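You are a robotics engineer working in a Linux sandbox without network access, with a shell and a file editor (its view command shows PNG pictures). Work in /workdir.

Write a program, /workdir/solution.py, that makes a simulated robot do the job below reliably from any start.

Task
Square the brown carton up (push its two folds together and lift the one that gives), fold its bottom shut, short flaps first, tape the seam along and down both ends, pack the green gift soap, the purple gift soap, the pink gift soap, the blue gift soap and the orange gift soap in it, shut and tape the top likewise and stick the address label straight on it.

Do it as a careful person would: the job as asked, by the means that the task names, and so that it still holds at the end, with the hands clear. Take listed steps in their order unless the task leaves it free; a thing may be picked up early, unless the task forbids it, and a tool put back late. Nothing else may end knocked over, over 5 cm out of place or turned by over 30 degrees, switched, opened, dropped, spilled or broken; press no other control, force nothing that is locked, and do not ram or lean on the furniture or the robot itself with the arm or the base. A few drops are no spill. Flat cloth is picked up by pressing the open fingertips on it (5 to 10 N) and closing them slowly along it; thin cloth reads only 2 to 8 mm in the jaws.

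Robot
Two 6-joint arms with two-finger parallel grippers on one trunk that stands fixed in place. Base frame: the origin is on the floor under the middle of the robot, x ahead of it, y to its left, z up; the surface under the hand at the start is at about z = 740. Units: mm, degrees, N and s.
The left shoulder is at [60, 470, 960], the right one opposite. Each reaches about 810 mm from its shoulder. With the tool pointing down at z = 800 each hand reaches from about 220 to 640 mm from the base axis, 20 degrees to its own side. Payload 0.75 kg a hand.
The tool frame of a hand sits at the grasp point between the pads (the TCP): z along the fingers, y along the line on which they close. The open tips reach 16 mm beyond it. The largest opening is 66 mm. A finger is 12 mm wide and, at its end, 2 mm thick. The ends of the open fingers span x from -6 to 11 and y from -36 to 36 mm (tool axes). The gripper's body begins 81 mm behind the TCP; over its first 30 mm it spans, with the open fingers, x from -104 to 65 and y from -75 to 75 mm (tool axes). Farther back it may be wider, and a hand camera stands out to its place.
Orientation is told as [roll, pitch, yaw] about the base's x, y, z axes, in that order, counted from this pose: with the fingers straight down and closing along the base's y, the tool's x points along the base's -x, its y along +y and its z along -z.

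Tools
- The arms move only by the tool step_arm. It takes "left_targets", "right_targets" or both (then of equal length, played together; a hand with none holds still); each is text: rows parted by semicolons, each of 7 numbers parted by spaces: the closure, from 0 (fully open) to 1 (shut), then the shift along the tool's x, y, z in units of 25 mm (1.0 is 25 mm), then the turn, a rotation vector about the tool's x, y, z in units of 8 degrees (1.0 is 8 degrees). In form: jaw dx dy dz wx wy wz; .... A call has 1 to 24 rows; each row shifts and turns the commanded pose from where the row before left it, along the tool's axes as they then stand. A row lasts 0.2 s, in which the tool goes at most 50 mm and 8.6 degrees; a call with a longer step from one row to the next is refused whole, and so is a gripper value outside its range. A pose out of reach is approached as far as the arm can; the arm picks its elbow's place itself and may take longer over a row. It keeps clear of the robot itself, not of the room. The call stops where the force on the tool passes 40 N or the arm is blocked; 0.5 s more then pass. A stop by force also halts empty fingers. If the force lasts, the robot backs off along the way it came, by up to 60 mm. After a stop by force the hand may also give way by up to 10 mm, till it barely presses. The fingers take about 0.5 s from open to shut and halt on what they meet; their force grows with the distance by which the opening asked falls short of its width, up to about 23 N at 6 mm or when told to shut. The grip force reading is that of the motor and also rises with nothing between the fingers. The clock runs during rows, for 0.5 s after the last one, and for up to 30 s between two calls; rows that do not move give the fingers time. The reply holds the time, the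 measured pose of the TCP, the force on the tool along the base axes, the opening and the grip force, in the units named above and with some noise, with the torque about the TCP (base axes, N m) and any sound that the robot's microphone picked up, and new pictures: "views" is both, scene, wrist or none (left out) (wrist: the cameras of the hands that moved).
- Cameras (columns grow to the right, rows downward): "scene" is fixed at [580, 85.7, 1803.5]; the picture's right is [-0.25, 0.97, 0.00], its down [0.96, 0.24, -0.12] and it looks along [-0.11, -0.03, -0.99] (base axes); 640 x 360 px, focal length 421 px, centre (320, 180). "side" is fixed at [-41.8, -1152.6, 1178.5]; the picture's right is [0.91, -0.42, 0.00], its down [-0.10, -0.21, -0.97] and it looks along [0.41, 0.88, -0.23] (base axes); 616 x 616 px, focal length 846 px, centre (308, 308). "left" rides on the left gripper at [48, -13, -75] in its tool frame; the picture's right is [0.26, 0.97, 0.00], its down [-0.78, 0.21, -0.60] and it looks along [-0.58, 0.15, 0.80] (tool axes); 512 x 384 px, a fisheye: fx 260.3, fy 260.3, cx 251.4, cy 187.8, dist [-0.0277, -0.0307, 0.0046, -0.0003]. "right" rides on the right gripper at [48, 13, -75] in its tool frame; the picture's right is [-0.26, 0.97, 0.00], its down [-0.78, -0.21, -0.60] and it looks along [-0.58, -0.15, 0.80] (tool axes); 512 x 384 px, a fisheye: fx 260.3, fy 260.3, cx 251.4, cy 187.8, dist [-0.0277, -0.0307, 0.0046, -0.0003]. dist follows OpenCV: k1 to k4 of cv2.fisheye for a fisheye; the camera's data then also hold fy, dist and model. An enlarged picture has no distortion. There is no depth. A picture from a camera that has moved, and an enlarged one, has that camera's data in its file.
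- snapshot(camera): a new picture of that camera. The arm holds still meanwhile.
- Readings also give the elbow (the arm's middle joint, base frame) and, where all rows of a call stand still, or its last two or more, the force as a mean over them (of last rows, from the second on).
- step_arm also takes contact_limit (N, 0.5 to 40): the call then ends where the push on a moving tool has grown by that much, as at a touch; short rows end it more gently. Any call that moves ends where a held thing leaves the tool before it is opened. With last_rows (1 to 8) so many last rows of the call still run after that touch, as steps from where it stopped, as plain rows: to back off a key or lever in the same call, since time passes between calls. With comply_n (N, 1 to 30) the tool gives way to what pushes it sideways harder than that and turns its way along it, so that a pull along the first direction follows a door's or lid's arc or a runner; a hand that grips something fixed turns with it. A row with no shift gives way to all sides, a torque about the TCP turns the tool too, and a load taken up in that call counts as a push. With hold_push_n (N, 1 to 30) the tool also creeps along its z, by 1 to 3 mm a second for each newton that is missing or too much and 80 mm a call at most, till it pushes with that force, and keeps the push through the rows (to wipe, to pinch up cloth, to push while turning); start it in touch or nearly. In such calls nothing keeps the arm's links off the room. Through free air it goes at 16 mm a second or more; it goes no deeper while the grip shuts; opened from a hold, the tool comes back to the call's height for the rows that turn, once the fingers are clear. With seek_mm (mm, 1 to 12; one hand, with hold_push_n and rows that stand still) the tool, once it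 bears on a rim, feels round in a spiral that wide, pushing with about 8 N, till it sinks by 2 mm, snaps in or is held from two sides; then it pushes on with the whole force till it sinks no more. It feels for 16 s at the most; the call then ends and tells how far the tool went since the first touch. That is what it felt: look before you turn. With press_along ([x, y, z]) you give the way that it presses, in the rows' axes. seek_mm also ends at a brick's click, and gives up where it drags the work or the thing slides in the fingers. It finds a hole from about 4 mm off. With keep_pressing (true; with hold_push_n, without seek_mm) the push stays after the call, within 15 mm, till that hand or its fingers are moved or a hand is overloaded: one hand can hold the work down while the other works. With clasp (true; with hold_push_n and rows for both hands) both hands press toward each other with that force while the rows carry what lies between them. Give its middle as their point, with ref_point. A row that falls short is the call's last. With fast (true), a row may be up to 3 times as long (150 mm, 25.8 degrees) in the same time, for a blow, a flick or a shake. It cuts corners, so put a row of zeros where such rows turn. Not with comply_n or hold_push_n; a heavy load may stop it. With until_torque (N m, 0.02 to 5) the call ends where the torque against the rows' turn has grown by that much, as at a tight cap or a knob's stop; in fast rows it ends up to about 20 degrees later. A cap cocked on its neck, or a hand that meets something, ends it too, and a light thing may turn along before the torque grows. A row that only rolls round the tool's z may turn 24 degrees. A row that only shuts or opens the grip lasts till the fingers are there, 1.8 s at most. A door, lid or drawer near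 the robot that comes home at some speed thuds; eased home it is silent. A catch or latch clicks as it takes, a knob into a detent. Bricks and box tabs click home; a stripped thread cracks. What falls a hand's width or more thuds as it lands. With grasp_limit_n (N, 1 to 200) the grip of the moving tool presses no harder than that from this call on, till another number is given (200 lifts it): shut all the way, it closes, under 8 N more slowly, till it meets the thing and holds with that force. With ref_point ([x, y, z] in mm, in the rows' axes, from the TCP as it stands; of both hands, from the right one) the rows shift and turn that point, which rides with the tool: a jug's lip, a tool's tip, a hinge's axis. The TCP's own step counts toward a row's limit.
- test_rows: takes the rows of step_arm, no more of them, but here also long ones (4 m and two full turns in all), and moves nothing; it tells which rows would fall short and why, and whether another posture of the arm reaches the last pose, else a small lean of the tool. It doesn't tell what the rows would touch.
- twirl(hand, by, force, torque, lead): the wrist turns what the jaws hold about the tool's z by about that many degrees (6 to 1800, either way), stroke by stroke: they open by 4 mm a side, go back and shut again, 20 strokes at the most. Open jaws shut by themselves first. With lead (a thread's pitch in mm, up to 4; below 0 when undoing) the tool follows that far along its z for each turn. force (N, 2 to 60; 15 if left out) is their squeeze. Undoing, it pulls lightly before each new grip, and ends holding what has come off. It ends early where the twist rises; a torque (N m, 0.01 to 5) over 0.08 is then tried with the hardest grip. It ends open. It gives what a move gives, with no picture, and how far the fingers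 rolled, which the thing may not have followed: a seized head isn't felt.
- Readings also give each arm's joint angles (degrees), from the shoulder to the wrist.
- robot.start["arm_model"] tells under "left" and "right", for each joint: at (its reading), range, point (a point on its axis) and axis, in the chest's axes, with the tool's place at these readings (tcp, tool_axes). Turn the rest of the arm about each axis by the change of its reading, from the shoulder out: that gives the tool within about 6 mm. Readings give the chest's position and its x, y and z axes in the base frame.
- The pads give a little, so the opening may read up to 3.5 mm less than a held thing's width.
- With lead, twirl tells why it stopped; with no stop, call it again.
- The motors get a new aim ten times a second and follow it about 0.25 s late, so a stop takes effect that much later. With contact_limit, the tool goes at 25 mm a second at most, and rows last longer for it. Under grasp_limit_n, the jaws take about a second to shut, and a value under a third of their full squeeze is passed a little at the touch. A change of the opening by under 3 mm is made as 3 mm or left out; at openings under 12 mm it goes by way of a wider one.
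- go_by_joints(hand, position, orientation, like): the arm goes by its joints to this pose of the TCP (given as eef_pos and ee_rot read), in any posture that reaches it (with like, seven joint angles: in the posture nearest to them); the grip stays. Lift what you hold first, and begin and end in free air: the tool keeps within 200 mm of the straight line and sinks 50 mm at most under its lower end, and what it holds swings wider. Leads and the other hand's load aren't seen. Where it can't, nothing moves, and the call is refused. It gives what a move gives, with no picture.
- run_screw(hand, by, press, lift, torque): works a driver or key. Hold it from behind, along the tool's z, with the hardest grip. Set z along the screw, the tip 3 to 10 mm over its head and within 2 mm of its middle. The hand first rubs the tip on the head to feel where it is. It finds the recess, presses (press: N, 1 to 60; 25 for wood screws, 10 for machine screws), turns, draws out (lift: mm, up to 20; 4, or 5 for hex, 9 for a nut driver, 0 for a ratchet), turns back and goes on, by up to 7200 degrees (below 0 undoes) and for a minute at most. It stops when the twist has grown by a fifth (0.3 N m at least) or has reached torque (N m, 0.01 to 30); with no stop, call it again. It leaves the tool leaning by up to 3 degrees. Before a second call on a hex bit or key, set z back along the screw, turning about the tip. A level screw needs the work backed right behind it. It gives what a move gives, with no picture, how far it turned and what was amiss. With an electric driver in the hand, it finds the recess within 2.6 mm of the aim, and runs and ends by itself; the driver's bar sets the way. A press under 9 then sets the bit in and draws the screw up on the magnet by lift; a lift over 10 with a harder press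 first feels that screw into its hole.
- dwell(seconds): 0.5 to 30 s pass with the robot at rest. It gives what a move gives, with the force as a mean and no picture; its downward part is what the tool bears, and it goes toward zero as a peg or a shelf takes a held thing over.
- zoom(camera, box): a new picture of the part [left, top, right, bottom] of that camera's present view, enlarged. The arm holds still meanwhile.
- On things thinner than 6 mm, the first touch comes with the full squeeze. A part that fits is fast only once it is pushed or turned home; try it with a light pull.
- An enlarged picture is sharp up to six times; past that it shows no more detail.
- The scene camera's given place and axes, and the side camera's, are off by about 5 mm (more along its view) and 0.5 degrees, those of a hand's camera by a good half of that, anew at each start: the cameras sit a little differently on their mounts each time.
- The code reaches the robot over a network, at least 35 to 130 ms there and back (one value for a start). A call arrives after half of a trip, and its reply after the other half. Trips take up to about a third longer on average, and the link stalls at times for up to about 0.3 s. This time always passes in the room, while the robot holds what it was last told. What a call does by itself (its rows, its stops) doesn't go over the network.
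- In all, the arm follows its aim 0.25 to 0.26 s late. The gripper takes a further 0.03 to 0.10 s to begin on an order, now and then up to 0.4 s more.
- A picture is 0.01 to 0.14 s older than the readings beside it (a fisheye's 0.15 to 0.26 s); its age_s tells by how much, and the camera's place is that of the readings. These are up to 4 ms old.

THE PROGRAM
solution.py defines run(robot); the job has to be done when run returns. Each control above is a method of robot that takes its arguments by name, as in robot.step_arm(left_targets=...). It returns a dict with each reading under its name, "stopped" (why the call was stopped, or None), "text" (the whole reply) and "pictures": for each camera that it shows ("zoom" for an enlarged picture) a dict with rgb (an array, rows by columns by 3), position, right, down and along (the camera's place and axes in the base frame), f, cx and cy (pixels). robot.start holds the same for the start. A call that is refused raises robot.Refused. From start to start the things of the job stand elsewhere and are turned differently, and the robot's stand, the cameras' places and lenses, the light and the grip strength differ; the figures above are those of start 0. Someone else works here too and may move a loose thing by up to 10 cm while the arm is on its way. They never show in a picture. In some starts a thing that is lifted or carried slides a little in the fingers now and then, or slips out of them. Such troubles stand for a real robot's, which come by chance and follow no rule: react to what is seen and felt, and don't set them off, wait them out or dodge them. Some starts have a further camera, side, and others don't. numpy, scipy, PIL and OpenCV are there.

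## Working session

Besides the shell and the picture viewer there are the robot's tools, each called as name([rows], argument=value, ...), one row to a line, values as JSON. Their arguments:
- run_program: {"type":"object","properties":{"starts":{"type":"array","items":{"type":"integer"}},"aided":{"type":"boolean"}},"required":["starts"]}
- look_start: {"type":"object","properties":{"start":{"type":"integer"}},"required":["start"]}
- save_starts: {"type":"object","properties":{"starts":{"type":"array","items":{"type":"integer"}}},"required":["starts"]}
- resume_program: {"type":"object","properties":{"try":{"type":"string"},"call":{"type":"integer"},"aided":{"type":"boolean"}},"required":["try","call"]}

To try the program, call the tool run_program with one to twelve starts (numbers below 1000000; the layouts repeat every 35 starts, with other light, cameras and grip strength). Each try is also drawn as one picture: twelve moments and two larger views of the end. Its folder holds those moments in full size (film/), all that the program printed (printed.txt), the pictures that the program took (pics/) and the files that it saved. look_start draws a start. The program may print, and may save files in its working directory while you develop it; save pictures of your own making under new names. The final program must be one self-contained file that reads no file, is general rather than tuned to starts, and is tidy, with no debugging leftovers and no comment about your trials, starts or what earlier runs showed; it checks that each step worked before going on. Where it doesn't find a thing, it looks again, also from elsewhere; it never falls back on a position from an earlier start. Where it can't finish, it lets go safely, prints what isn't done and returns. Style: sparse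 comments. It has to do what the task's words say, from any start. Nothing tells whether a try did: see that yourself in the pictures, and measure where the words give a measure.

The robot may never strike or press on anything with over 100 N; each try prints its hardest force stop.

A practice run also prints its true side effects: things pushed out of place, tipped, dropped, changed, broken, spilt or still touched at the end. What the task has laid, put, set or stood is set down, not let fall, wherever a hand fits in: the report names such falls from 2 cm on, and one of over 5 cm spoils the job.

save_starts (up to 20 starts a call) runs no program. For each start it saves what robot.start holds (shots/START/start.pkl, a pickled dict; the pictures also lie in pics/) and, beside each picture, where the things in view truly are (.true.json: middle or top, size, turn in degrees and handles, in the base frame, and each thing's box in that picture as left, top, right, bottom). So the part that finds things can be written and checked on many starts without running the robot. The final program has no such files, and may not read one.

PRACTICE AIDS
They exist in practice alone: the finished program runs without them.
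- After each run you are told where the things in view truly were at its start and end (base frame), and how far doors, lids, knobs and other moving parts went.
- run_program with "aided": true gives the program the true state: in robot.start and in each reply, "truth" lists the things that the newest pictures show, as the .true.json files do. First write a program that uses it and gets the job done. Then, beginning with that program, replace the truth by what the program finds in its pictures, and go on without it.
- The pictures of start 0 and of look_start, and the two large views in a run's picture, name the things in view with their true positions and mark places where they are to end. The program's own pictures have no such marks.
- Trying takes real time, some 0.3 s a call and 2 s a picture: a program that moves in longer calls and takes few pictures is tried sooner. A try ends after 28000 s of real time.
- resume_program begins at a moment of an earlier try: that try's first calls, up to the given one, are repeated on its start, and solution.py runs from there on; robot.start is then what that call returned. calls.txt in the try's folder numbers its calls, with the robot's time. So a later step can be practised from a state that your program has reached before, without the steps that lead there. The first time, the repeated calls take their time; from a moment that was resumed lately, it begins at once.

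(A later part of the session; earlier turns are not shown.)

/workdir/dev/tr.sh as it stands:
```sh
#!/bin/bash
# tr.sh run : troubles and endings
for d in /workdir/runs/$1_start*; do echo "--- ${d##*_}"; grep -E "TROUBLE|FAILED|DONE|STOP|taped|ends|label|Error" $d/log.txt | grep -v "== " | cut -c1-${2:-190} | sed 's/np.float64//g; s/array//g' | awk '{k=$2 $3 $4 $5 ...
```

run_program(starts=[127,162,140,143,144,146,149,150,151,157,158,174], aided=true)

```text
start 127: the program ran to its end; ended at 1621 s after 973 calls; force stops 0; side effects: none; picture: runs/143_start127/film.png
truly, at the start (base frame, mm): brown carton middle [441.0, 105.0, 742.0], turned -68.0 degrees; green gift soap middle [533.0, 450.0, 764.0], turned -75.0 degrees; brown carton inside top [404.0, 90.0, 818.0], turned -68.0 degrees; purple gift soap middle [557.0, 342.0, 764.0], turned -82.0 degrees; pink gift soap middle [616.0, 468.0, 764.0], turned -80.0 degrees; blue gift soap middle [640.0, 360.0, 764.0], turned -73.0 degrees; orange gift soap middle [711.0, 432.0, 764.0], turned -76.0 degrees; address label middle [419.0, -387.0, 824.0], turned -90.0 degrees; brown carton front bottom flap middle [363.0, 73.0, 742.0], turned to 0.0 degrees (shut 90.0, open 0.0); brown carton left bottom flap middle [353.0, 107.0, 748.0], turned to 0.0 degrees (shut 90.0, open 0.0); brown carton back bottom flap middle [420.0, -66.0, 751.0], turned to 0.0 degrees (shut 90.0, open 0.0); brown carton left wall middle [427.0, 137.0, 748.0], turned to 2.0 degrees (shut 90.0, open 0.0); brown carton right bottom flap middle [437.0, -97.0, 744.0], turned to -0.0 degrees (shut 90.0, open 0.0); brown carton back wall middle [498.0, -34.0, 751.0], turned to 178.0 degrees (shut 90.0, open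 0.0); brown carton right wall middle [511.0, -67.0, 744.0], turned to 2.0 degrees (shut 90.0, open 0.0); brown carton left top flap middle [501.0, 168.0, 748.0], turned to 0.0 degrees (shut 90.0, open 0.0)
truly, at the end (base frame, mm): brown carton middle [367.0, -114.0, 787.0], turned 138.0 degrees; green gift soap middle [455.0, -116.0, 762.0], turned -131.0 degrees; brown carton inside top [418.0, -56.0, 748.0], turned 138.0 degrees; purple gift soap middle [354.0, -24.0, 762.0], turned -128.0 degrees; pink gift soap middle [402.0, -72.0, 758.0], turned -132.0 degrees; blue gift soap middle [444.0, -103.0, 792.0], turned -132.0 degrees; orange gift soap middle [363.0, -30.0, 792.0], turned -131.0 degrees; address label middle [394.0, -78.0, 835.0], turned -131.0 degrees
truly, parts that move: brown carton front bottom flap turns from 90 (shut) to 0 (open) degrees: 0 at the start, -5 to 90.4 on the way, 90 at the end; brown carton left bottom flap turns from 90 (shut) to 0 (open) degrees: 0 at the start, 0 to 155.8 on the way, 89.7 at the end; brown carton back bottom flap turns from 90 (shut) to 0 (open) degrees: 0 at the start, -1.7 to 90.4 on the way, 90 at the end; brown carton left wall turns from 90 (shut) to 0 (open) degrees: 2 at the start, 2 to 135 on the way, 87.7 at the end; brown carton right bottom flap turns from 90 (shut) to 0 (open) degrees: -0 at the start, -0 to 149.7 on the way, 89.7 at the end; brown carton back wall turns from 90 (shut) to 0 (open) degrees: 178 at the start, 45 to 178 on the way, 92.3 at the end; brown carton right wall turns from 90 (shut) to 0 (open) degrees: 2 at the start, 2 to 135 on the way, 87.7 at the end; brown carton left top flap turns from 90 (shut) to 0 (open) degrees: 0 at the start, 0 to 105.6 on the way, 89.9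 at the end

start 162: the program ran to its end; ended at 1693 s after 1082 calls; force stops 0; side effects: none; picture: runs/143_start162/film.png
truly, at the start (base frame, mm): brown carton middle [441.0, 105.0, 742.0], turned -68.0 degrees; green gift soap middle [533.0, 450.0, 764.0], turned -75.0 degrees; brown carton inside top [404.0, 90.0, 818.0], turned -68.0 degrees; purple gift soap middle [556.0, 342.0, 764.0], turned -82.0 degrees; pink gift soap middle [616.0, 468.0, 764.0], turned -80.0 degrees; blue gift soap middle [639.0, 360.0, 764.0], turned -73.0 degrees; orange gift soap middle [711.0, 432.0, 764.0], turned -76.0 degrees; address label middle [419.0, -387.0, 824.0], turned -90.0 degrees; brown carton back bottom flap middle [420.0, -66.0, 751.0], turned to 0.0 degrees (shut 90.0, open 0.0); brown carton front bottom flap middle [363.0, 73.0, 742.0], turned to 0.0 degrees (shut 90.0, open 0.0); brown carton left bottom flap middle [353.0, 107.0, 748.0], turned to 0.0 degrees (shut 90.0, open 0.0); brown carton right bottom flap middle [437.0, -97.0, 744.0], turned to -0.0 degrees (shut 90.0, open 0.0); brown carton back wall middle [498.0, -34.0, 751.0], turned to 178.0 degrees (shut 90.0, open 0.0); brown carton left wall middle [427.0, 137.0, 748.0], turned to 2.0 degrees (shut 90.0, open 0.0); brown carton right wall middle [511.0, -66.0, 744.0], turned to 2.0 degrees (shut 90.0, open 0.0); brown carton back top flap middle [575.0, -2.0, 751.0], turned to 0.0 degrees (shut 90.0, open 0.0)
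truly, at the end (base frame, mm): brown carton middle [378.0, -108.0, 787.0], turned 142.0 degrees; green gift soap middle [457.0, -106.0, 762.0], turned -132.0 degrees; brown carton inside top [426.0, -48.0, 748.0], turned 142.0 degrees; purple gift soap middle [357.0, -26.0, 762.0], turned -126.0 degrees; pink gift soap middle [407.0, -66.0, 758.0], turned -128.0 degrees; blue gift soap middle [451.0, -95.0, 792.0], turned -128.0 degrees; orange gift soap middle [367.0, -31.0, 792.0], turned -122.0 degrees; address label middle [403.0, -71.0, 835.0], turned -129.0 degrees
truly, parts that move: brown carton back bottom flap turns from 90 (shut) to 0 (open) degrees: 0 at the start, -1.6 to 90.4 on the way, 90 at the end; brown carton front bottom flap turns from 90 (shut) to 0 (open) degrees: 0 at the start, -4.5 to 90.4 on the way, 90 at the end; brown carton left bottom flap turns from 90 (shut) to 0 (open) degrees: 0 at the start, 0 to 155 on the way, 89.7 at the end; brown carton right bottom flap turns from 90 (shut) to 0 (open) degrees: -0 at the start, -0 to 142 on the way, 89.7 at the end; brown carton back wall turns from 90 (shut) to 0 (open) degrees: 178 at the start, 45 to 178 on the way, 92.3 at the end; brown carton left wall turns from 90 (shut) to 0 (open) degrees: 2 at the start, 2 to 135 on the way, 87.7 at the end; brown carton right wall turns from 90 (shut) to 0 (open) degrees: 2 at the start, 2 to 135 on the way, 87.7 at the end; brown carton back top flap turns from 90 (shut) to 0 (open) degrees: 0 at the start, -59.4 to 90.3 on the way, 90.2 at the end

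start 140: the program ran to its end; ended at 1452 s after 878 calls; force stops 0; side effects: none; picture: runs/143_start140/film.png
truly, at the start (base frame, mm): brown carton middle [495.0, 65.0, 742.0], turned -90.0 degrees; green gift soap middle [445.0, 365.0, 764.0], turned -87.0 degrees; brown carton inside top [455.0, 65.0, 818.0], turned -90.0 degrees; purple gift soap middle [445.0, 255.0, 764.0], turned -94.0 degrees; pink gift soap middle [530.0, 365.0, 764.0], turned -92.0 degrees; blue gift soap middle [530.0, 255.0, 764.0], turned -85.0 degrees; orange gift soap middle [615.0, 310.0, 764.0], turned -88.0 degrees; address label middle [435.0, -421.0, 824.0], turned -90.0 degrees; brown carton back bottom flap middle [411.0, -85.0, 751.0], turned to 0.0 degrees (shut 90.0, open 0.0); brown carton front bottom flap middle [411.0, 65.0, 742.0], turned to 0.0 degrees (shut 90.0, open 0.0); brown carton left bottom flap middle [415.0, 100.0, 748.0], turned to 0.0 degrees (shut 90.0, open 0.0); brown carton back wall middle [495.0, -85.0, 751.0], turned to 178.0 degrees (shut 90.0, open 0.0); brown carton left wall middle [495.0, 100.0, 748.0], turned to 2.0 degrees (shut 90.0, open 0.0); brown carton back top flap middle [579.0, -85.0, 751.0], turned to 0.0 degrees (shut 90.0, open 0.0); soap board middle [530.0, 310.0, 744.0], turned -90.0 degrees; brown carton front top flap middle [579.0, 65.0, 742.0], turned to 0.0 degrees (shut 90.0, open 0.0)
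truly, at the end (base frame, mm): brown carton middle [369.0, -136.0, 787.0], turned 138.0 degrees; green gift soap middle [451.0, -138.0, 762.0], turned -133.0 degrees; brown carton inside top [420.0, -79.0, 748.0], turned 138.0 degrees; purple gift soap middle [351.0, -50.0, 762.0], turned -131.0 degrees; pink gift soap middle [400.0, -96.0, 758.0], turned -131.0 degrees; blue gift soap middle [444.0, -127.0, 792.0], turned -134.0 degrees; orange gift soap middle [360.0, -58.0, 792.0], turned -130.0 degrees; address label middle [394.0, -100.0, 835.0], turned -131.0 degrees
truly, parts that move: brown carton back bottom flap turns from 90 (shut) to 0 (open) degrees: 0 at the start, -1.6 to 90.3 on the way, 90 at the end; brown carton front bottom flap turns from 90 (shut) to 0 (open) degrees: 0 at the start, -7.4 to 90.4 on the way, 90 at the end; brown carton left bottom flap turns from 90 (shut) to 0 (open) degrees: 0 at the start, 0 to 152.8 on the way, 89.7 at the end; brown carton back wall turns from 90 (shut) to 0 (open) degrees: 178 at the start, 45 to 178 on the way, 92.2 at the end; brown carton left wall turns from 90 (shut) to 0 (open) degrees: 2 at the start, 2 to 135 on the way, 87.8 at the end; brown carton back top flap turns from 90 (shut) to 0 (open) degrees: 0 at the start, -59.2 to 90.3 on the way, 90.2 at the end; brown carton front top flap turns from 90 (shut) to 0 (open) degrees: 0 at the start, -55.1 to 90.3 on the way, 90.2 at the end; brown carton left top flap turns from 90 (shut) to 0 (open) degrees: 0 at the start, 0 to 105.6 on the way, 89.9 at the end

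start 143: the program ran to its end; ended at 1527 s after 961 calls; force stops 2, the hardest at 40 N; side effects: none; picture: runs/143_start143/film.png
truly, at the start (base frame, mm): brown carton middle [445.0, 65.0, 742.0], turned -90.0 degrees; green gift soap middle [340.0, 258.0, 764.0], turned -5.0 degrees; brown carton inside top [405.0, 65.0, 818.0], turned -90.0 degrees; purple gift soap middle [449.0, 242.0, 764.0], turned -13.0 degrees; pink gift soap middle [353.0, 342.0, 764.0], turned -11.0 degrees; blue gift soap middle [461.0, 326.0, 764.0], turned -3.0 degrees; orange gift soap middle [420.0, 418.0, 764.0], turned -6.0 degrees; address label middle [362.0, -396.0, 824.0], turned -90.0 degrees; brown carton back bottom flap middle [361.0, -85.0, 751.0], turned to 0.0 degrees (shut 90.0, open 0.0); soap board middle [407.0, 334.0, 744.0], turned -9.0 degrees; brown carton front bottom flap middle [361.0, 65.0, 742.0], turned to 0.0 degrees (shut 90.0, open 0.0); brown carton left bottom flap middle [365.0, 100.0, 748.0], turned to 0.0 degrees (shut 90.0, open 0.0); brown carton back wall middle [445.0, -85.0, 751.0], turned to 178.0 degrees (shut 90.0, open 0.0); brown carton left wall middle [445.0, 100.0, 748.0], turned to 2.0 degrees (shut 90.0, open 0.0); brown carton back top flap middle [529.0, -85.0, 751.0], turned to 0.0 degrees (shut 90.0, open 0.0); brown carton left top flap middle [525.0, 100.0, 748.0], turned to 0.0 degrees (shut 90.0, open 0.0)
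truly, at the end (base frame, mm): brown carton middle [353.0, -108.0, 787.0], turned 146.0 degrees; green gift soap middle [437.0, -98.0, 762.0], turned 57.0 degrees; brown carton inside top [396.0, -44.0, 748.0], turned 146.0 degrees; purple gift soap middle [325.0, -28.0, 762.0], turned -120.0 degrees; pink gift soap middle [381.0, -63.0, 758.0], turned -123.0 degrees; blue gift soap middle [427.0, -91.0, 792.0], turned -127.0 degrees; orange gift soap middle [332.0, -32.0, 792.0], turned -119.0 degrees; address label middle [376.0, -72.0, 837.0], turned -124.0 degrees
truly, parts that move: brown carton back bottom flap turns from 90 (shut) to 0 (open) degrees: 0 at the start, -1.8 to 90.5 on the way, 90 at the end; brown carton front bottom flap turns from 90 (shut) to 0 (open) degrees: 0 at the start, -8.1 to 90.4 on the way, 90 at the end; brown carton left bottom flap turns from 90 (shut) to 0 (open) degrees: 0 at the start, 0 to 148.2 on the way, 89.7 at the end; brown carton back wall turns from 90 (shut) to 0 (open) degrees: 178 at the start, 45 to 178 on the way, 91.5 at the end; brown carton left wall turns from 90 (shut) to 0 (open) degrees: 2 at the start, 2 to 135 on the way, 88.5 at the end; brown carton back top flap turns from 90 (shut) to 0 (open) degrees: 0 at the start, -56.1 to 90.3 on the way, 87.8 at the end; brown carton left top flap turns from 90 (shut) to 0 (open) degrees: 0 at the start, 0 to 105.7 on the way, 89.6 at the end; brown carton front top flap turns from 90 (shut) to 0 (open) degrees: 0 at the start, -53.7 to 90.3 on the way, 87.4 at the end

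start 144: the program ran to its end; ended at 1887 s after 1199 calls; force stops 1, the hardest at 40 N; side effects: none; picture: runs/143_start144/film.png
truly, at the start (base frame, mm): green gift soap middle [506.0, 351.0, 764.0], turned 96.0 degrees; brown carton inside top [406.0, 109.0, 818.0], turned -100.0 degrees; purple gift soap middle [501.0, 461.0, 764.0], turned 89.0 degrees; pink gift soap middle [421.0, 347.0, 764.0], turned 91.0 degrees; blue gift soap middle [416.0, 457.0, 764.0], turned 98.0 degrees; orange gift soap middle [334.0, 398.0, 764.0], turned 95.0 degrees; address label middle [380.0, -380.0, 824.0], turned -91.0 degrees; brown carton back bottom flap middle [337.0, -31.0, 751.0], turned to 0.0 degrees (shut 90.0, open 0.0); brown carton back wall middle [420.0, -46.0, 751.0], turned to 178.0 degrees (shut 90.0, open 0.0); brown carton right bottom flap middle [335.0, -67.0, 744.0], turned to -0.0 degrees (shut 90.0, open 0.0); brown carton front bottom flap middle [363.0, 116.0, 742.0], turned to 0.0 degrees (shut 90.0, open 0.0); brown carton left bottom flap middle [373.0, 150.0, 748.0], turned to 0.0 degrees (shut 90.0, open 0.0); brown carton left wall middle [452.0, 136.0, 748.0], turned to 2.0 degrees (shut 90.0, open 0.0); brown carton back top flap middle [502.0, -60.0, 751.0], turned to 0.0 degrees (shut 90.0, open 0.0); brown carton front top flap middle [528.0, 87.0, 742.0], turned to 0.0 degrees (shut 90.0, open 0.0); brown carton left top flap middle [530.0, 123.0, 748.0], turned to 0.0 degrees (shut 90.0, open 0.0)
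truly, at the end (base frame, mm): brown carton middle [346.0, -114.0, 787.0], turned 144.0 degrees; green gift soap middle [432.0, -104.0, 762.0], turned 55.0 degrees; brown carton inside top [391.0, -51.0, 748.0], turned 144.0 degrees; purple gift soap middle [323.0, -28.0, 762.0], turned 59.0 degrees; pink gift soap middle [377.0, -67.0, 758.0], turned 52.0 degrees; blue gift soap middle [423.0, -94.0, 792.0], turned 54.0 degrees; orange gift soap middle [337.0, -34.0, 792.0], turned 55.0 degrees; address label middle [368.0, -75.0, 835.0], turned -126.0 degrees
truly, parts that move: brown carton back bottom flap turns from 90 (shut) to 0 (open) degrees: 0 at the start, -1.8 to 90.3 on the way, 90 at the end; brown carton back wall turns from 90 (shut) to 0 (open) degrees: 178 at the start, 45 to 178 on the way, 91.7 at the end; brown carton right bottom flap turns from 90 (shut) to 0 (open) degrees: -0 at the start, -0 to 145.1 on the way, 89.7 at the end; brown carton front bottom flap turns from 90 (shut) to 0 (open) degrees: 0 at the start, -4.3 to 90.3 on the way, 90 at the end; brown carton left bottom flap turns from 90 (shut) to 0 (open) degrees: 0 at the start, 0 to 156 on the way, 89.7 at the end; brown carton left wall turns from 90 (shut) to 0 (open) degrees: 2 at the start, 2 to 135 on the way, 88.4 at the end; brown carton back top flap turns from 90 (shut) to 0 (open) degrees: 0 at the start, -57 to 90.3 on the way, 90.2 at the end; brown carton front top flap turns from 90 (shut) to 0 (open) degrees: 0 at the start, -52.7 to 90.3 on the way, 90.2 at the end

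start 146: the program ran to its end; ended at 1433 s after 881 calls; force stops 0; side effects: none; picture: runs/143_start146/film.png
truly, at the start (base frame, mm): brown carton middle [459.0, 7.0, 742.0], turned -76.0 degrees; green gift soap middle [695.0, 394.0, 764.0], turned -171.0 degrees; brown carton inside top [420.0, -3.0, 818.0], turned -76.0 degrees; purple gift soap middle [585.0, 383.0, 764.0], turned -178.0 degrees; pink gift soap middle [704.0, 310.0, 764.0], turned -176.0 degrees; blue gift soap middle [594.0, 298.0, 764.0], turned -169.0 degrees; orange gift soap middle [658.0, 219.0, 764.0], turned -172.0 degrees; address label middle [417.0, -476.0, 824.0], turned -91.0 degrees; brown carton left bottom flap middle [373.0, 21.0, 748.0], turned to 0.0 degrees (shut 90.0, open 0.0); brown carton front bottom flap middle [377.0, -14.0, 742.0], turned to 0.0 degrees (shut 90.0, open 0.0); brown carton back bottom flap middle [414.0, -159.0, 751.0], turned to 0.0 degrees (shut 90.0, open 0.0); brown carton right bottom flap middle [427.0, -192.0, 744.0], turned to -0.0 degrees (shut 90.0, open 0.0); brown carton left wall middle [450.0, 41.0, 748.0], turned to 2.0 degrees (shut 90.0, open 0.0); brown carton back wall middle [496.0, -138.0, 751.0], turned to 178.0 degrees (shut 90.0, open 0.0); brown carton right wall middle [504.0, -172.0, 744.0], turned to 2.0 degrees (shut 90.0, open 0.0); brown carton left top flap middle [527.0, 61.0, 748.0], turned to 0.0 degrees (shut 90.0, open 0.0)
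truly, at the end (base frame, mm): brown carton middle [370.0, -171.0, 787.0], turned 137.0 degrees; green gift soap middle [449.0, -167.0, 762.0], turned 49.0 degrees; brown carton inside top [422.0, -115.0, 748.0], turned 137.0 degrees; purple gift soap middle [360.0, -87.0, 762.0], turned 46.0 degrees; pink gift soap middle [406.0, -126.0, 758.0], turned 45.0 degrees; blue gift soap middle [443.0, -168.0, 792.0], turned 46.0 degrees; orange gift soap middle [365.0, -86.0, 792.0], turned 39.0 degrees; address label middle [398.0, -134.0, 835.0], turned -132.0 degrees
truly, parts that move: brown carton left bottom flap turns from 90 (shut) to 0 (open) degrees: 0 at the start, 0 to 147.3 on the way, 89.7 at the end; brown carton front bottom flap turns from 90 (shut) to 0 (open) degrees: 0 at the start, -4.1 to 90.3 on the way, 90 at the end; brown carton back bottom flap turns from 90 (shut) to 0 (open) degrees: 0 at the start, -2.2 to 90.4 on the way, 90 at the end; brown carton right bottom flap turns from 90 (shut) to 0 (open) degrees: -0 at the start, -0 to 152.5 on the way, 89.7 at the end; brown carton left wall turns from 90 (shut) to 0 (open) degrees: 2 at the start, 2 to 135 on the way, 87.7 at the end; brown carton back wall turns from 90 (shut) to 0 (open) degrees: 178 at the start, 45 to 178 on the way, 92.3 at the end; brown carton right wall turns from 90 (shut) to 0 (open) degrees: 2 at the start, 2 to 135 on the way, 87.7 at the end; brown carton left top flap turns from 90 (shut) to 0 (open) degrees: 0 at the start, 0 to 104.3 on the way, 89.9 at the end

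start 149: the program ran to its end; ended at 1509 s after 927 calls; force stops 0; side effects: none; picture: runs/143_start149/film.png
truly, at the start (base frame, mm): brown carton middle [451.0, 45.0, 742.0], turned -80.0 degrees; green gift soap middle [569.0, 422.0, 764.0], turned -177.0 degrees; brown carton inside top [412.0, 38.0, 818.0], turned -80.0 degrees; purple gift soap middle [459.0, 421.0, 764.0], turned 176.0 degrees; pink gift soap middle [569.0, 337.0, 764.0], turned 178.0 degrees; blue gift soap middle [459.0, 336.0, 764.0], turned -175.0 degrees; orange gift soap middle [514.0, 252.0, 764.0], turned -178.0 degrees; address label middle [423.0, -426.0, 824.0], turned -90.0 degrees; brown carton front bottom flap middle [369.0, 31.0, 742.0], turned to 0.0 degrees (shut 90.0, open 0.0); brown carton left bottom flap middle [366.0, 66.0, 748.0], turned to 0.0 degrees (shut 90.0, open 0.0); brown carton back bottom flap middle [394.0, -117.0, 751.0], turned to 0.0 degrees (shut 90.0, open 0.0); brown carton left wall middle [445.0, 80.0, 748.0], turned to 2.0 degrees (shut 90.0, open 0.0); brown carton back wall middle [477.0, -103.0, 751.0], turned to 178.0 degrees (shut 90.0, open 0.0); brown carton right bottom flap middle [404.0, -151.0, 744.0], turned to -0.0 degrees (shut 90.0, open 0.0); brown carton right wall middle [483.0, -137.0, 744.0], turned to 2.0 degrees (shut 90.0, open 0.0); brown carton left top flap middle [524.0, 94.0, 748.0], turned to 0.0 degrees (shut 90.0, open 0.0)
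truly, at the end (base frame, mm): brown carton middle [371.0, -131.0, 787.0], turned 137.0 degrees; green gift soap middle [450.0, -133.0, 762.0], turned 46.0 degrees; brown carton inside top [423.0, -74.0, 748.0], turned 137.0 degrees; purple gift soap middle [356.0, -37.0, 762.0], turned 48.0 degrees; pink gift soap middle [403.0, -90.0, 758.0], turned 48.0 degrees; blue gift soap middle [446.0, -124.0, 792.0], turned -133.0 degrees; orange gift soap middle [362.0, -50.0, 792.0], turned 51.0 degrees; address label middle [401.0, -98.0, 835.0], turned -133.0 degrees
truly, parts that move: brown carton front bottom flap turns from 90 (shut) to 0 (open) degrees: 0 at the start, -5.7 to 90.4 on the way, 90 at the end; brown carton left bottom flap turns from 90 (shut) to 0 (open) degrees: 0 at the start, 0 to 153.5 on the way, 89.7 at the end; brown carton back bottom flap turns from 90 (shut) to 0 (open) degrees: 0 at the start, -2.1 to 90.4 on the way, 90 at the end; brown carton left wall turns from 90 (shut) to 0 (open) degrees: 2 at the start, 2 to 135 on the way, 87.9 at the end; brown carton back wall turns from 90 (shut) to 0 (open) degrees: 178 at the start, 45 to 178 on the way, 92.1 at the end; brown carton right bottom flap turns from 90 (shut) to 0 (open) degrees: -0 at the start, -0 to 151.6 on the way, 89.7 at the end; brown carton right wall turns from 90 (shut) to 0 (open) degrees: 2 at the start, 2 to 135 on the way, 87.9 at the end; brown carton left top flap turns from 90 (shut) to 0 (open) degrees: 0 at the start, 0 to 104 on the way, 89.9 at the end

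start 150: the program ran to its end; ended at 1463 s after 855 calls; force stops 0; side effects: none; picture: runs/143_start150/film.png
truly, at the start (base frame, mm): brown carton middle [453.0, -69.0, 742.0], turned -92.0 degrees; green gift soap middle [342.0, 292.0, 764.0], turned -90.0 degrees; brown carton inside top [413.0, -68.0, 818.0], turned -92.0 degrees; purple gift soap middle [336.0, 183.0, 764.0], turned -97.0 degrees; pink gift soap middle [427.0, 288.0, 764.0], turned -95.0 degrees; blue gift soap middle [421.0, 178.0, 764.0], turned -88.0 degrees; orange gift soap middle [509.0, 229.0, 764.0], turned -91.0 degrees; address label middle [366.0, -528.0, 824.0], turned -90.0 degrees; soap board middle [424.0, 233.0, 744.0], turned -93.0 degrees; brown carton left bottom flap middle [374.0, -31.0, 748.0], turned to 0.0 degrees (shut 90.0, open 0.0); brown carton front bottom flap middle [369.0, -66.0, 742.0], turned to 0.0 degrees (shut 90.0, open 0.0); brown carton left wall middle [454.0, -34.0, 748.0], turned to 2.0 degrees (shut 90.0, open 0.0); brown carton back bottom flap middle [364.0, -216.0, 751.0], turned to 0.0 degrees (shut 90.0, open 0.0); brown carton right bottom flap middle [366.0, -251.0, 744.0], turned to -0.0 degrees (shut 90.0, open 0.0); brown carton back wall middle [448.0, -219.0, 751.0], turned to 178.0 degrees (shut 90.0, open 0.0); brown carton left top flap middle [534.0, -37.0, 748.0], turned to 0.0 degrees (shut 90.0, open 0.0)
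truly, at the end (base frame, mm): brown carton middle [345.0, -164.0, 787.0], turned 135.0 degrees; green gift soap middle [424.0, -168.0, 762.0], turned -134.0 degrees; brown carton inside top [399.0, -109.0, 748.0], turned 135.0 degrees; purple gift soap middle [341.0, -74.0, 762.0], turned -136.0 degrees; pink gift soap middle [383.0, -122.0, 758.0], turned -135.0 degrees; blue gift soap middle [434.0, -161.0, 792.0], turned -150.0 degrees; orange gift soap middle [346.0, -81.0, 792.0], turned -140.0 degrees; address label middle [375.0, -132.0, 835.0], turned -135.0 degrees; label feeder middle [392.0, -528.0, 786.0], turned -90.0 degrees
truly, parts that move: brown carton left bottom flap turns from 90 (shut) to 0 (open) degrees: 0 at the start, 0 to 145.6 on the way, 89.7 at the end; brown carton front bottom flap turns from 90 (shut) to 0 (open) degrees: 0 at the start, -4.7 to 90.3 on the way, 90 at the end; brown carton left wall turns from 90 (shut) to 0 (open) degrees: 2 at the start, 2 to 135 on the way, 88.7 at the end; brown carton back bottom flap turns from 90 (shut) to 0 (open) degrees: 0 at the start, -1.7 to 90.3 on the way, 90 at the end; brown carton right bottom flap turns from 90 (shut) to 0 (open) degrees: -0 at the start, -0 to 150.5 on the way, 89.7 at the end; brown carton back wall turns from 90 (shut) to 0 (open) degrees: 178 at the start, 45 to 178 on the way, 91.3 at the end; brown carton left top flap turns from 90 (shut) to 0 (open) degrees: 0 at the start, 0 to 105.7 on the way, 89.9 at the end; brown carton front top flap turns from 90 (shut) to 0 (open) degrees: 0 at the start, -55.2 to 90.3 on the way, 90.2 at the end

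start 151: the program ran to its end; ended at 1402 s after 863 calls; force stops 2, the hardest at 40 N; side effects: none; picture: runs/143_start151/film.png
truly, at the start (base frame, mm): brown carton middle [453.0, 93.0, 742.0], turned -80.0 degrees; green gift soap middle [436.0, 458.0, 764.0], turned -93.0 degrees; brown carton inside top [414.0, 86.0, 818.0], turned -80.0 degrees; purple gift soap middle [425.0, 348.0, 764.0], turned -100.0 degrees; pink gift soap middle [521.0, 449.0, 764.0], turned -98.0 degrees; blue gift soap middle [510.0, 339.0, 764.0], turned -91.0 degrees; orange gift soap middle [600.0, 385.0, 764.0], turned -94.0 degrees; address label middle [446.0, -379.0, 824.0], turned -92.0 degrees; brown carton back bottom flap middle [396.0, -70.0, 751.0], turned to 0.0 degrees (shut 90.0, open 0.0); brown carton front bottom flap middle [370.0, 78.0, 742.0], turned to 0.0 degrees (shut 90.0, open 0.0); brown carton left bottom flap middle [368.0, 113.0, 748.0], turned to 0.0 degrees (shut 90.0, open 0.0); brown carton back wall middle [479.0, -55.0, 751.0], turned to 178.0 degrees (shut 90.0, open 0.0); brown carton left wall middle [446.0, 127.0, 748.0], turned to 2.0 degrees (shut 90.0, open 0.0); brown carton back top flap middle [561.0, -40.0, 751.0], turned to 0.0 degrees (shut 90.0, open 0.0); soap board middle [515.0, 394.0, 744.0], turned -96.0 degrees; brown carton front top flap middle [535.0, 107.0, 742.0], turned to 0.0 degrees (shut 90.0, open 0.0)
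truly, at the end (base frame, mm): brown carton middle [380.0, -104.0, 787.0], turned 142.0 degrees; green gift soap middle [463.0, -108.0, 762.0], turned -128.0 degrees; brown carton inside top [427.0, -43.0, 748.0], turned 142.0 degrees; purple gift soap middle [359.0, -23.0, 762.0], turned -125.0 degrees; pink gift soap middle [412.0, -64.0, 758.0], turned -128.0 degrees; blue gift soap middle [454.0, -96.0, 792.0], turned -124.0 degrees; orange gift soap middle [374.0, -30.0, 792.0], turned -125.0 degrees; address label middle [407.0, -69.0, 837.0], turned -128.0 degrees
truly, parts that move: brown carton back bottom flap turns from 90 (shut) to 0 (open) degrees: 0 at the start, -1.6 to 90.5 on the way, 90 at the end; brown carton front bottom flap turns from 90 (shut) to 0 (open) degrees: 0 at the start, -5.4 to 90.5 on the way, 90 at the end; brown carton left bottom flap turns from 90 (shut) to 0 (open) degrees: 0 at the start, 0 to 155.1 on the way, 89.7 at the end; brown carton back wall turns from 90 (shut) to 0 (open) degrees: 178 at the start, 45 to 178 on the way, 90.7 at the end; brown carton left wall turns from 90 (shut) to 0 (open) degrees: 2 at the start, 2 to 135 on the way, 89.3 at the end; brown carton back top flap turns from 90 (shut) to 0 (open) degrees: 0 at the start, -59.2 to 90.3 on the way, 87.5 at the end; brown carton front top flap turns from 90 (shut) to 0 (open) degrees: 0 at the start, -55.3 to 90.3 on the way, 87.6 at the end; brown carton left top flap turns from 90 (shut) to 0 (open) degrees: 0 at the start, 0 to 105.6 on the way, 89.6 at the end

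start 157: the program ran to its end; ended at 1453 s after 903 calls; force stops 0; side effects: none; picture: runs/143_start157/film.png
truly, at the start (base frame, mm): green gift soap middle [352.0, 433.0, 764.0], turned -75.0 degrees; brown carton inside top [437.0, 108.0, 818.0], turned -88.0 degrees; purple gift soap middle [374.0, 325.0, 764.0], turned -82.0 degrees; pink gift soap middle [435.0, 450.0, 764.0], turned -80.0 degrees; blue gift soap middle [458.0, 342.0, 764.0], turned -73.0 degrees; orange gift soap middle [529.0, 414.0, 764.0], turned -76.0 degrees; address label middle [367.0, -367.0, 824.0], turned -88.0 degrees; brown carton back bottom flap middle [398.0, -44.0, 751.0], turned to 0.0 degrees (shut 90.0, open 0.0); brown carton right bottom flap middle [403.0, -79.0, 744.0], turned to -0.0 degrees (shut 90.0, open 0.0); brown carton back wall middle [482.0, -41.0, 751.0], turned to 178.0 degrees (shut 90.0, open 0.0); brown carton front bottom flap middle [393.0, 106.0, 742.0], turned to 0.0 degrees (shut 90.0, open 0.0); brown carton right wall middle [483.0, -76.0, 744.0], turned to 2.0 degrees (shut 90.0, open 0.0); brown carton left bottom flap middle [396.0, 141.0, 748.0], turned to 0.0 degrees (shut 90.0, open 0.0); brown carton left wall middle [476.0, 144.0, 748.0], turned to 2.0 degrees (shut 90.0, open 0.0); brown carton back top flap middle [566.0, -38.0, 751.0], turned to 0.0 degrees (shut 90.0, open 0.0); red tape gun middle [452.0, -238.0, 778.0], turned 2.0 degrees
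truly, at the end (base frame, mm): brown carton middle [348.0, -95.0, 787.0], turned 143.0 degrees; green gift soap middle [435.0, -88.0, 762.0], turned -124.0 degrees; brown carton inside top [394.0, -34.0, 748.0], turned 143.0 degrees; purple gift soap middle [329.0, -12.0, 762.0], turned -124.0 degrees; pink gift soap middle [384.0, -48.0, 758.0], turned -126.0 degrees; blue gift soap middle [428.0, -80.0, 792.0], turned -126.0 degrees; orange gift soap middle [340.0, -14.0, 792.0], turned -130.0 degrees; address label middle [370.0, -57.0, 835.0], turned -126.0 degrees
truly, parts that move: brown carton back bottom flap turns from 90 (shut) to 0 (open) degrees: 0 at the start, -2.1 to 90.3 on the way, 90 at the end; brown carton right bottom flap turns from 90 (shut) to 0 (open) degrees: -0 at the start, -0 to 148.6 on the way, 89.7 at the end; brown carton back wall turns from 90 (shut) to 0 (open) degrees: 178 at the start, 45 to 178 on the way, 92.4 at the end; brown carton front bottom flap turns from 90 (shut) to 0 (open) degrees: 0 at the start, -4.4 to 90.4 on the way, 90 at the end; brown carton right wall turns from 90 (shut) to 0 (open) degrees: 2 at the start, 2 to 135 on the way, 87.6 at the end; brown carton left bottom flap turns from 90 (shut) to 0 (open) degrees: 0 at the start, 0 to 154.8 on the way, 89.7 at the end; brown carton left wall turns from 90 (shut) to 0 (open) degrees: 2 at the start, 2 to 135 on the way, 87.6 at the end; brown carton back top flap turns from 90 (shut) to 0 (open) degrees: 0 at the start, -59.3 to 90.3 on the way, 90.2 at the end

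start 158: the program ran to its end; ended at 1393 s after 820 calls; force stops 0; side effects: none; picture: runs/143_start158/film.png
truly, at the start (base frame, mm): brown carton middle [345.0, 71.0, 742.0], turned -87.0 degrees; green gift soap middle [391.0, 398.0, 764.0], turned -86.0 degrees; brown carton inside top [306.0, 69.0, 818.0], turned -87.0 degrees; purple gift soap middle [393.0, 288.0, 764.0], turned -93.0 degrees; pink gift soap middle [476.0, 399.0, 764.0], turned -91.0 degrees; blue gift soap middle [478.0, 289.0, 764.0], turned -84.0 degrees; orange gift soap middle [562.0, 345.0, 764.0], turned -87.0 degrees; address label middle [331.0, -425.0, 824.0], turned -93.0 degrees; brown carton back wall middle [353.0, -78.0, 751.0], turned to 178.0 degrees (shut 90.0, open 0.0); brown carton back top flap middle [437.0, -74.0, 751.0], turned to 0.0 degrees (shut 90.0, open 0.0); brown carton back bottom flap middle [270.0, -83.0, 751.0], turned to 0.0 degrees (shut 90.0, open 0.0); brown carton left wall middle [344.0, 106.0, 748.0], turned to 2.0 degrees (shut 90.0, open 0.0); brown carton right wall middle [355.0, -114.0, 744.0], turned to 2.0 degrees (shut 90.0, open 0.0); brown carton front top flap middle [429.0, 76.0, 742.0], turned to 0.0 degrees (shut 90.0, open 0.0); brown carton front bottom flap middle [262.0, 67.0, 742.0], turned to 0.0 degrees (shut 90.0, open 0.0); brown carton left top flap middle [423.0, 111.0, 748.0], turned to 0.0 degrees (shut 90.0, open 0.0)
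truly, at the end (base frame, mm): brown carton middle [333.0, -140.0, 787.0], turned 141.0 degrees; green gift soap middle [415.0, -141.0, 762.0], turned -130.0 degrees; brown carton inside top [381.0, -80.0, 748.0], turned 141.0 degrees; purple gift soap middle [310.0, -60.0, 762.0], turned -124.0 degrees; pink gift soap middle [363.0, -97.0, 758.0], turned -129.0 degrees; blue gift soap middle [409.0, -128.0, 792.0], turned -123.0 degrees; orange gift soap middle [324.0, -63.0, 792.0], turned -131.0 degrees; address label middle [358.0, -102.0, 835.0], turned -129.0 degrees
truly, parts that move: brown carton back wall turns from 90 (shut) to 0 (open) degrees: 178 at the start, 45 to 178 on the way, 91.7 at the end; brown carton back top flap turns from 90 (shut) to 0 (open) degrees: 0 at the start, -60.1 to 90.3 on the way, 90.2 at the end; brown carton back bottom flap turns from 90 (shut) to 0 (open) degrees: 0 at the start, -1.7 to 90.4 on the way, 90 at the end; brown carton left wall turns from 90 (shut) to 0 (open) degrees: 2 at the start, 2 to 135 on the way, 88.3 at the end; brown carton right wall turns from 90 (shut) to 0 (open) degrees: 2 at the start, 2 to 135 on the way, 88.3 at the end; brown carton front top flap turns from 90 (shut) to 0 (open) degrees: 0 at the start, -55.5 to 90.3 on the way, 90.3 at the end; brown carton front bottom flap turns from 90 (shut) to 0 (open) degrees: 0 at the start, -4.8 to 90.4 on the way, 90 at the end; brown carton left top flap turns from 90 (shut) to 0 (open) degrees: 0 at the start, 0 to 105.6 on the way, 90 at the end

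start 174: the program ran to its end; ended at 1699 s after 1102 calls; force stops 0; side effects: none; picture: runs/143_start174/film.png
truly, at the start (base frame, mm): brown carton middle [422.0, 12.0, 743.0], turned -82.0 degrees; green gift soap middle [340.0, 246.0, 764.0], turned 12.0 degrees; brown carton inside top [383.0, 7.0, 820.0], turned -82.0 degrees; purple gift soap middle [449.0, 264.0, 764.0], turned 5.0 degrees; pink gift soap middle [327.0, 330.0, 764.0], turned 7.0 degrees; blue gift soap middle [435.0, 348.0, 764.0], turned 14.0 degrees; orange gift soap middle [367.0, 423.0, 764.0], turned 11.0 degrees; address label middle [365.0, -435.0, 824.0], turned -91.0 degrees; brown carton left bottom flap middle [338.0, 36.0, 749.0], turned to 0.0 degrees (shut 90.0, open 0.0); brown carton front bottom flap middle [339.0, 0.0, 743.0], turned to -0.0 degrees (shut 90.0, open 0.0); soap board middle [381.0, 339.0, 744.0], turned 9.0 degrees; brown carton left wall middle [417.0, 47.0, 749.0], turned to 2.0 degrees (shut 90.0, open 0.0); brown carton back bottom flap middle [361.0, -148.0, 754.0], turned to 0.0 degrees (shut 90.0, open 0.0); brown carton back wall middle [444.0, -136.0, 754.0], turned to 178.0 degrees (shut 90.0, open 0.0); brown carton left top flap middle [496.0, 58.0, 749.0], turned to 0.1 degrees (shut 90.0, open 0.0); brown carton front top flap middle [505.0, 24.0, 743.0], turned to 0.1 degrees (shut 90.0, open 0.0)
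truly, at the end (base frame, mm): brown carton middle [332.0, -145.0, 787.0], turned 144.0 degrees; green gift soap middle [417.0, -137.0, 762.0], turned 53.0 degrees; brown carton inside top [377.0, -83.0, 748.0], turned 144.0 degrees; purple gift soap middle [307.0, -54.0, 762.0], turned 56.0 degrees; pink gift soap middle [365.0, -99.0, 758.0], turned 54.0 degrees; blue gift soap middle [409.0, -132.0, 792.0], turned 51.0 degrees; orange gift soap middle [323.0, -65.0, 792.0], turned 56.0 degrees; address label middle [359.0, -108.0, 835.0], turned -127.0 degrees
truly, parts that move: brown carton left bottom flap turns from 90 (shut) to 0 (open) degrees: 0 at the start, 0 to 154.3 on the way, 89.7 at the end; brown carton front bottom flap turns from 90 (shut) to 0 (open) degrees: -0 at the start, -5.3 to 90.4 on the way, 90 at the end; brown carton left wall turns from 90 (shut) to 0 (open) degrees: 2 at the start, 2 to 135 on the way, 89.8 at the end; brown carton back bottom flap turns from 90 (shut) to 0 (open) degrees: 0 at the start, -3.6 to 90.4 on the way, 90 at the end; brown carton back wall turns from 90 (shut) to 0 (open) degrees: 178 at the start, 45 to 178 on the way, 90.2 at the end; brown carton left top flap turns from 90 (shut) to 0 (open) degrees: 0.1 at the start, -0.3 to 105.5 on the way, 89.9 at the end; brown carton front top flap turns from 90 (shut) to 0 (open) degrees: 0.1 at the start, -52.5 to 90.3 on the way, 90.2 at the end; brown carton back top flap turns from 90 (shut) to 0 (open) degrees: 0 at the start, -56 to 90.3 on the way, 90.2 at the end
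```

```bash
cd /workdir && ls && ls runs | tail -30 && wc -l f/*.py && dev/tr.sh 143 170 | grep -v label | head -120
```

```text
__pycache__
bak
camfit.py
dev
dry.py
f
hist.py
idfit.py
last.sh
lib1.py
mk.sh
mk2.sh
mk3.sh
mont.py
pics
rect.py
rect2.py
runs
shots
side.sh
solution.py
src
start0
t1.py
t10.py
t2.py
t3.py
t4.py
t5.py
t6.py
t7.py
t8.py
t9.py
tab.py
tab2.py
v
136_start135
137_start131
138_start131
139_start131
140_start131
141_start131
142_start127
142_start131
142_start141
142_start142
142_start147
142_start152
142_start159
142_start168
142_start170
142_start172
142_start173
142_start204
143_start127
143_start140
143_start143
143_start144
143_start146
143_start149
143_start150
143_start151
143_start157
143_start158
143_start162
143_start174
  142 f/a_geo.py
  419 f/b_arm.py
  153 f/c_pic.py
  161 f/d_fit.py
  109 f/e_see.py
  203 f/f_gun.py
  417 f/g_job.py
  351 f/h_job.py
   14 f/i_run.py
 1969 total
--- start127
#319 ends {1, -1}
#334 taped 1.00
#417 STOP stopped in row 6 (left hand): the held thing left the tool; the commanded pose i
#417 TROUBLE stopped in row 6 (left hand): the held thing left the tool; the commanded pose is now the measured one ['<lambda>:1207', 'pack:1727', 'put_soap:1740', 'move:
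#727 STOP stopped in row 1 (right hand): the held thing left the tool; the commanded pose 
#727 TROUBLE stopped in row 1 (right hand): the held thing left the tool; the commanded pose is now the measured one ['tape:1508', 'g:2065', 'take_gun:1551', 'grip:2053']
#790 TROUBLE the gun does not sit well in the jaws ['tape:1510', 'run_tape:2115', 'run_tape:1561', 'bring:1160'] l[ 231.  753. 1248.] gap65.9 r[ 444. -269.  921.] gap35.9
#899 ends {1, -1}
#915 taped 1.00
#973 DONE t1619 real1875
--- start140
#338 ends {1, -1}
#354 taped 1.00
#806 ends {1, -1}
#822 taped 1.00
#878 DONE t1450 real1671
--- start143
#363 ends {1, -1}
#378 taped 1.00
#771 STOP stopped in row 3 (right hand): the force on the tool passed its limit at 40 N (t
#772 STOP stopped in row 3 (right hand): the force on the tool passed its limit at 40 N (t
#889 ends {1, -1}
#905 taped 1.00
#961 DONE t1525 real1793
--- start144
#422 ends {-1}
#562 ends {1, -1}
#578 taped 1.00
#993 TROUBLE the roller is caught ['tape:1510', 'run_tape:2115', 'run_tape:1562', 'stroke:2148'] l[ 196.  765. 1232.] gap65.5 r[ 407. -263.  924.] gap36.0
#1103 STOP stopped in row 1 (right hand): the force on the tool passed its limit at 40 N (t
#1125 ends {1, -1}
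#1142 taped 1.00
#1199 DONE t1884 real2210
--- start146
#330 ends {1, -1}
#347 taped 1.00
#807 ends {1, -1}
#823 taped 1.00
#881 DONE t1431 real1648
--- start149
#374 ends {1, -1}
#391 taped 1.00
#575 TROUBLE the blue soap is not well in the jaws ['<lambda>:1207', 'pack:1727', 'put_soap:1738', 'take_soap:1781'] l[467. 333. 776.] gap0.0 r[ 292. -664. 1172.] gap36.4
#855 ends {1, -1}
#872 taped 1.00
#927 DONE t1506 real1729
--- start150
#318 ends {1, -1}
#334 taped 1.00
#783 ends {1, -1}
#800 taped 1.00
#855 DONE t1461 real1645
--- start151
#339 ends {1, -1}
#355 taped 1.00
#737 STOP stopped in row 3 (right hand): the force on the tool passed its limit at 40 N (t
#738 STOP stopped in row 3 (right hand): the force on the tool passed its limit at 40 N (t
#789 ends {1, -1}
#805 taped 1.00
#863 DONE t1400 real1598
--- start157
#242 STOP stopped in row 7 (right hand): the held thing left the tool; the commanded pose 
#242 TROUBLE stopped in row 7 (right hand): the held thing left the tool; the commanded pose is now the measured one ['tape:1508', 'g:2065', 'take_gun:1549', 'move:2037']
#392 ends {1, -1}
#408 taped 1.00
#834 ends {1, -1}
#850 taped 1.00
#903 DONE t1451 real1652
--- start158
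#316 ends {1, -1}
#331 taped 1.00
#747 ends {1, -1}
#764 taped 1.00
#820 DONE t1390 real1596
--- start162
#321 ends {1, -1}
#337 taped 1.00
#445 STOP stopped in row 5 (left hand): the held thing left the tool; the commanded pose i
#445 TROUBLE stopped in row 5 (left hand): the held thing left the tool; the commanded pose is now the measured one ['<lambda>:1207', 'pack:1727', 'put_soap:1740', 'move:
#860 ends {-1}
#1009 ends {1, -1}
#1025 taped 1.00
#1082 DONE t1691 real2039
--- start174
#378 ends {1, -1}
#394 taped 1.00
#906 ends {-1}
#1027 ends {1, -1}
#1044 taped 1.00
#1102 DONE t1697 real2030
```

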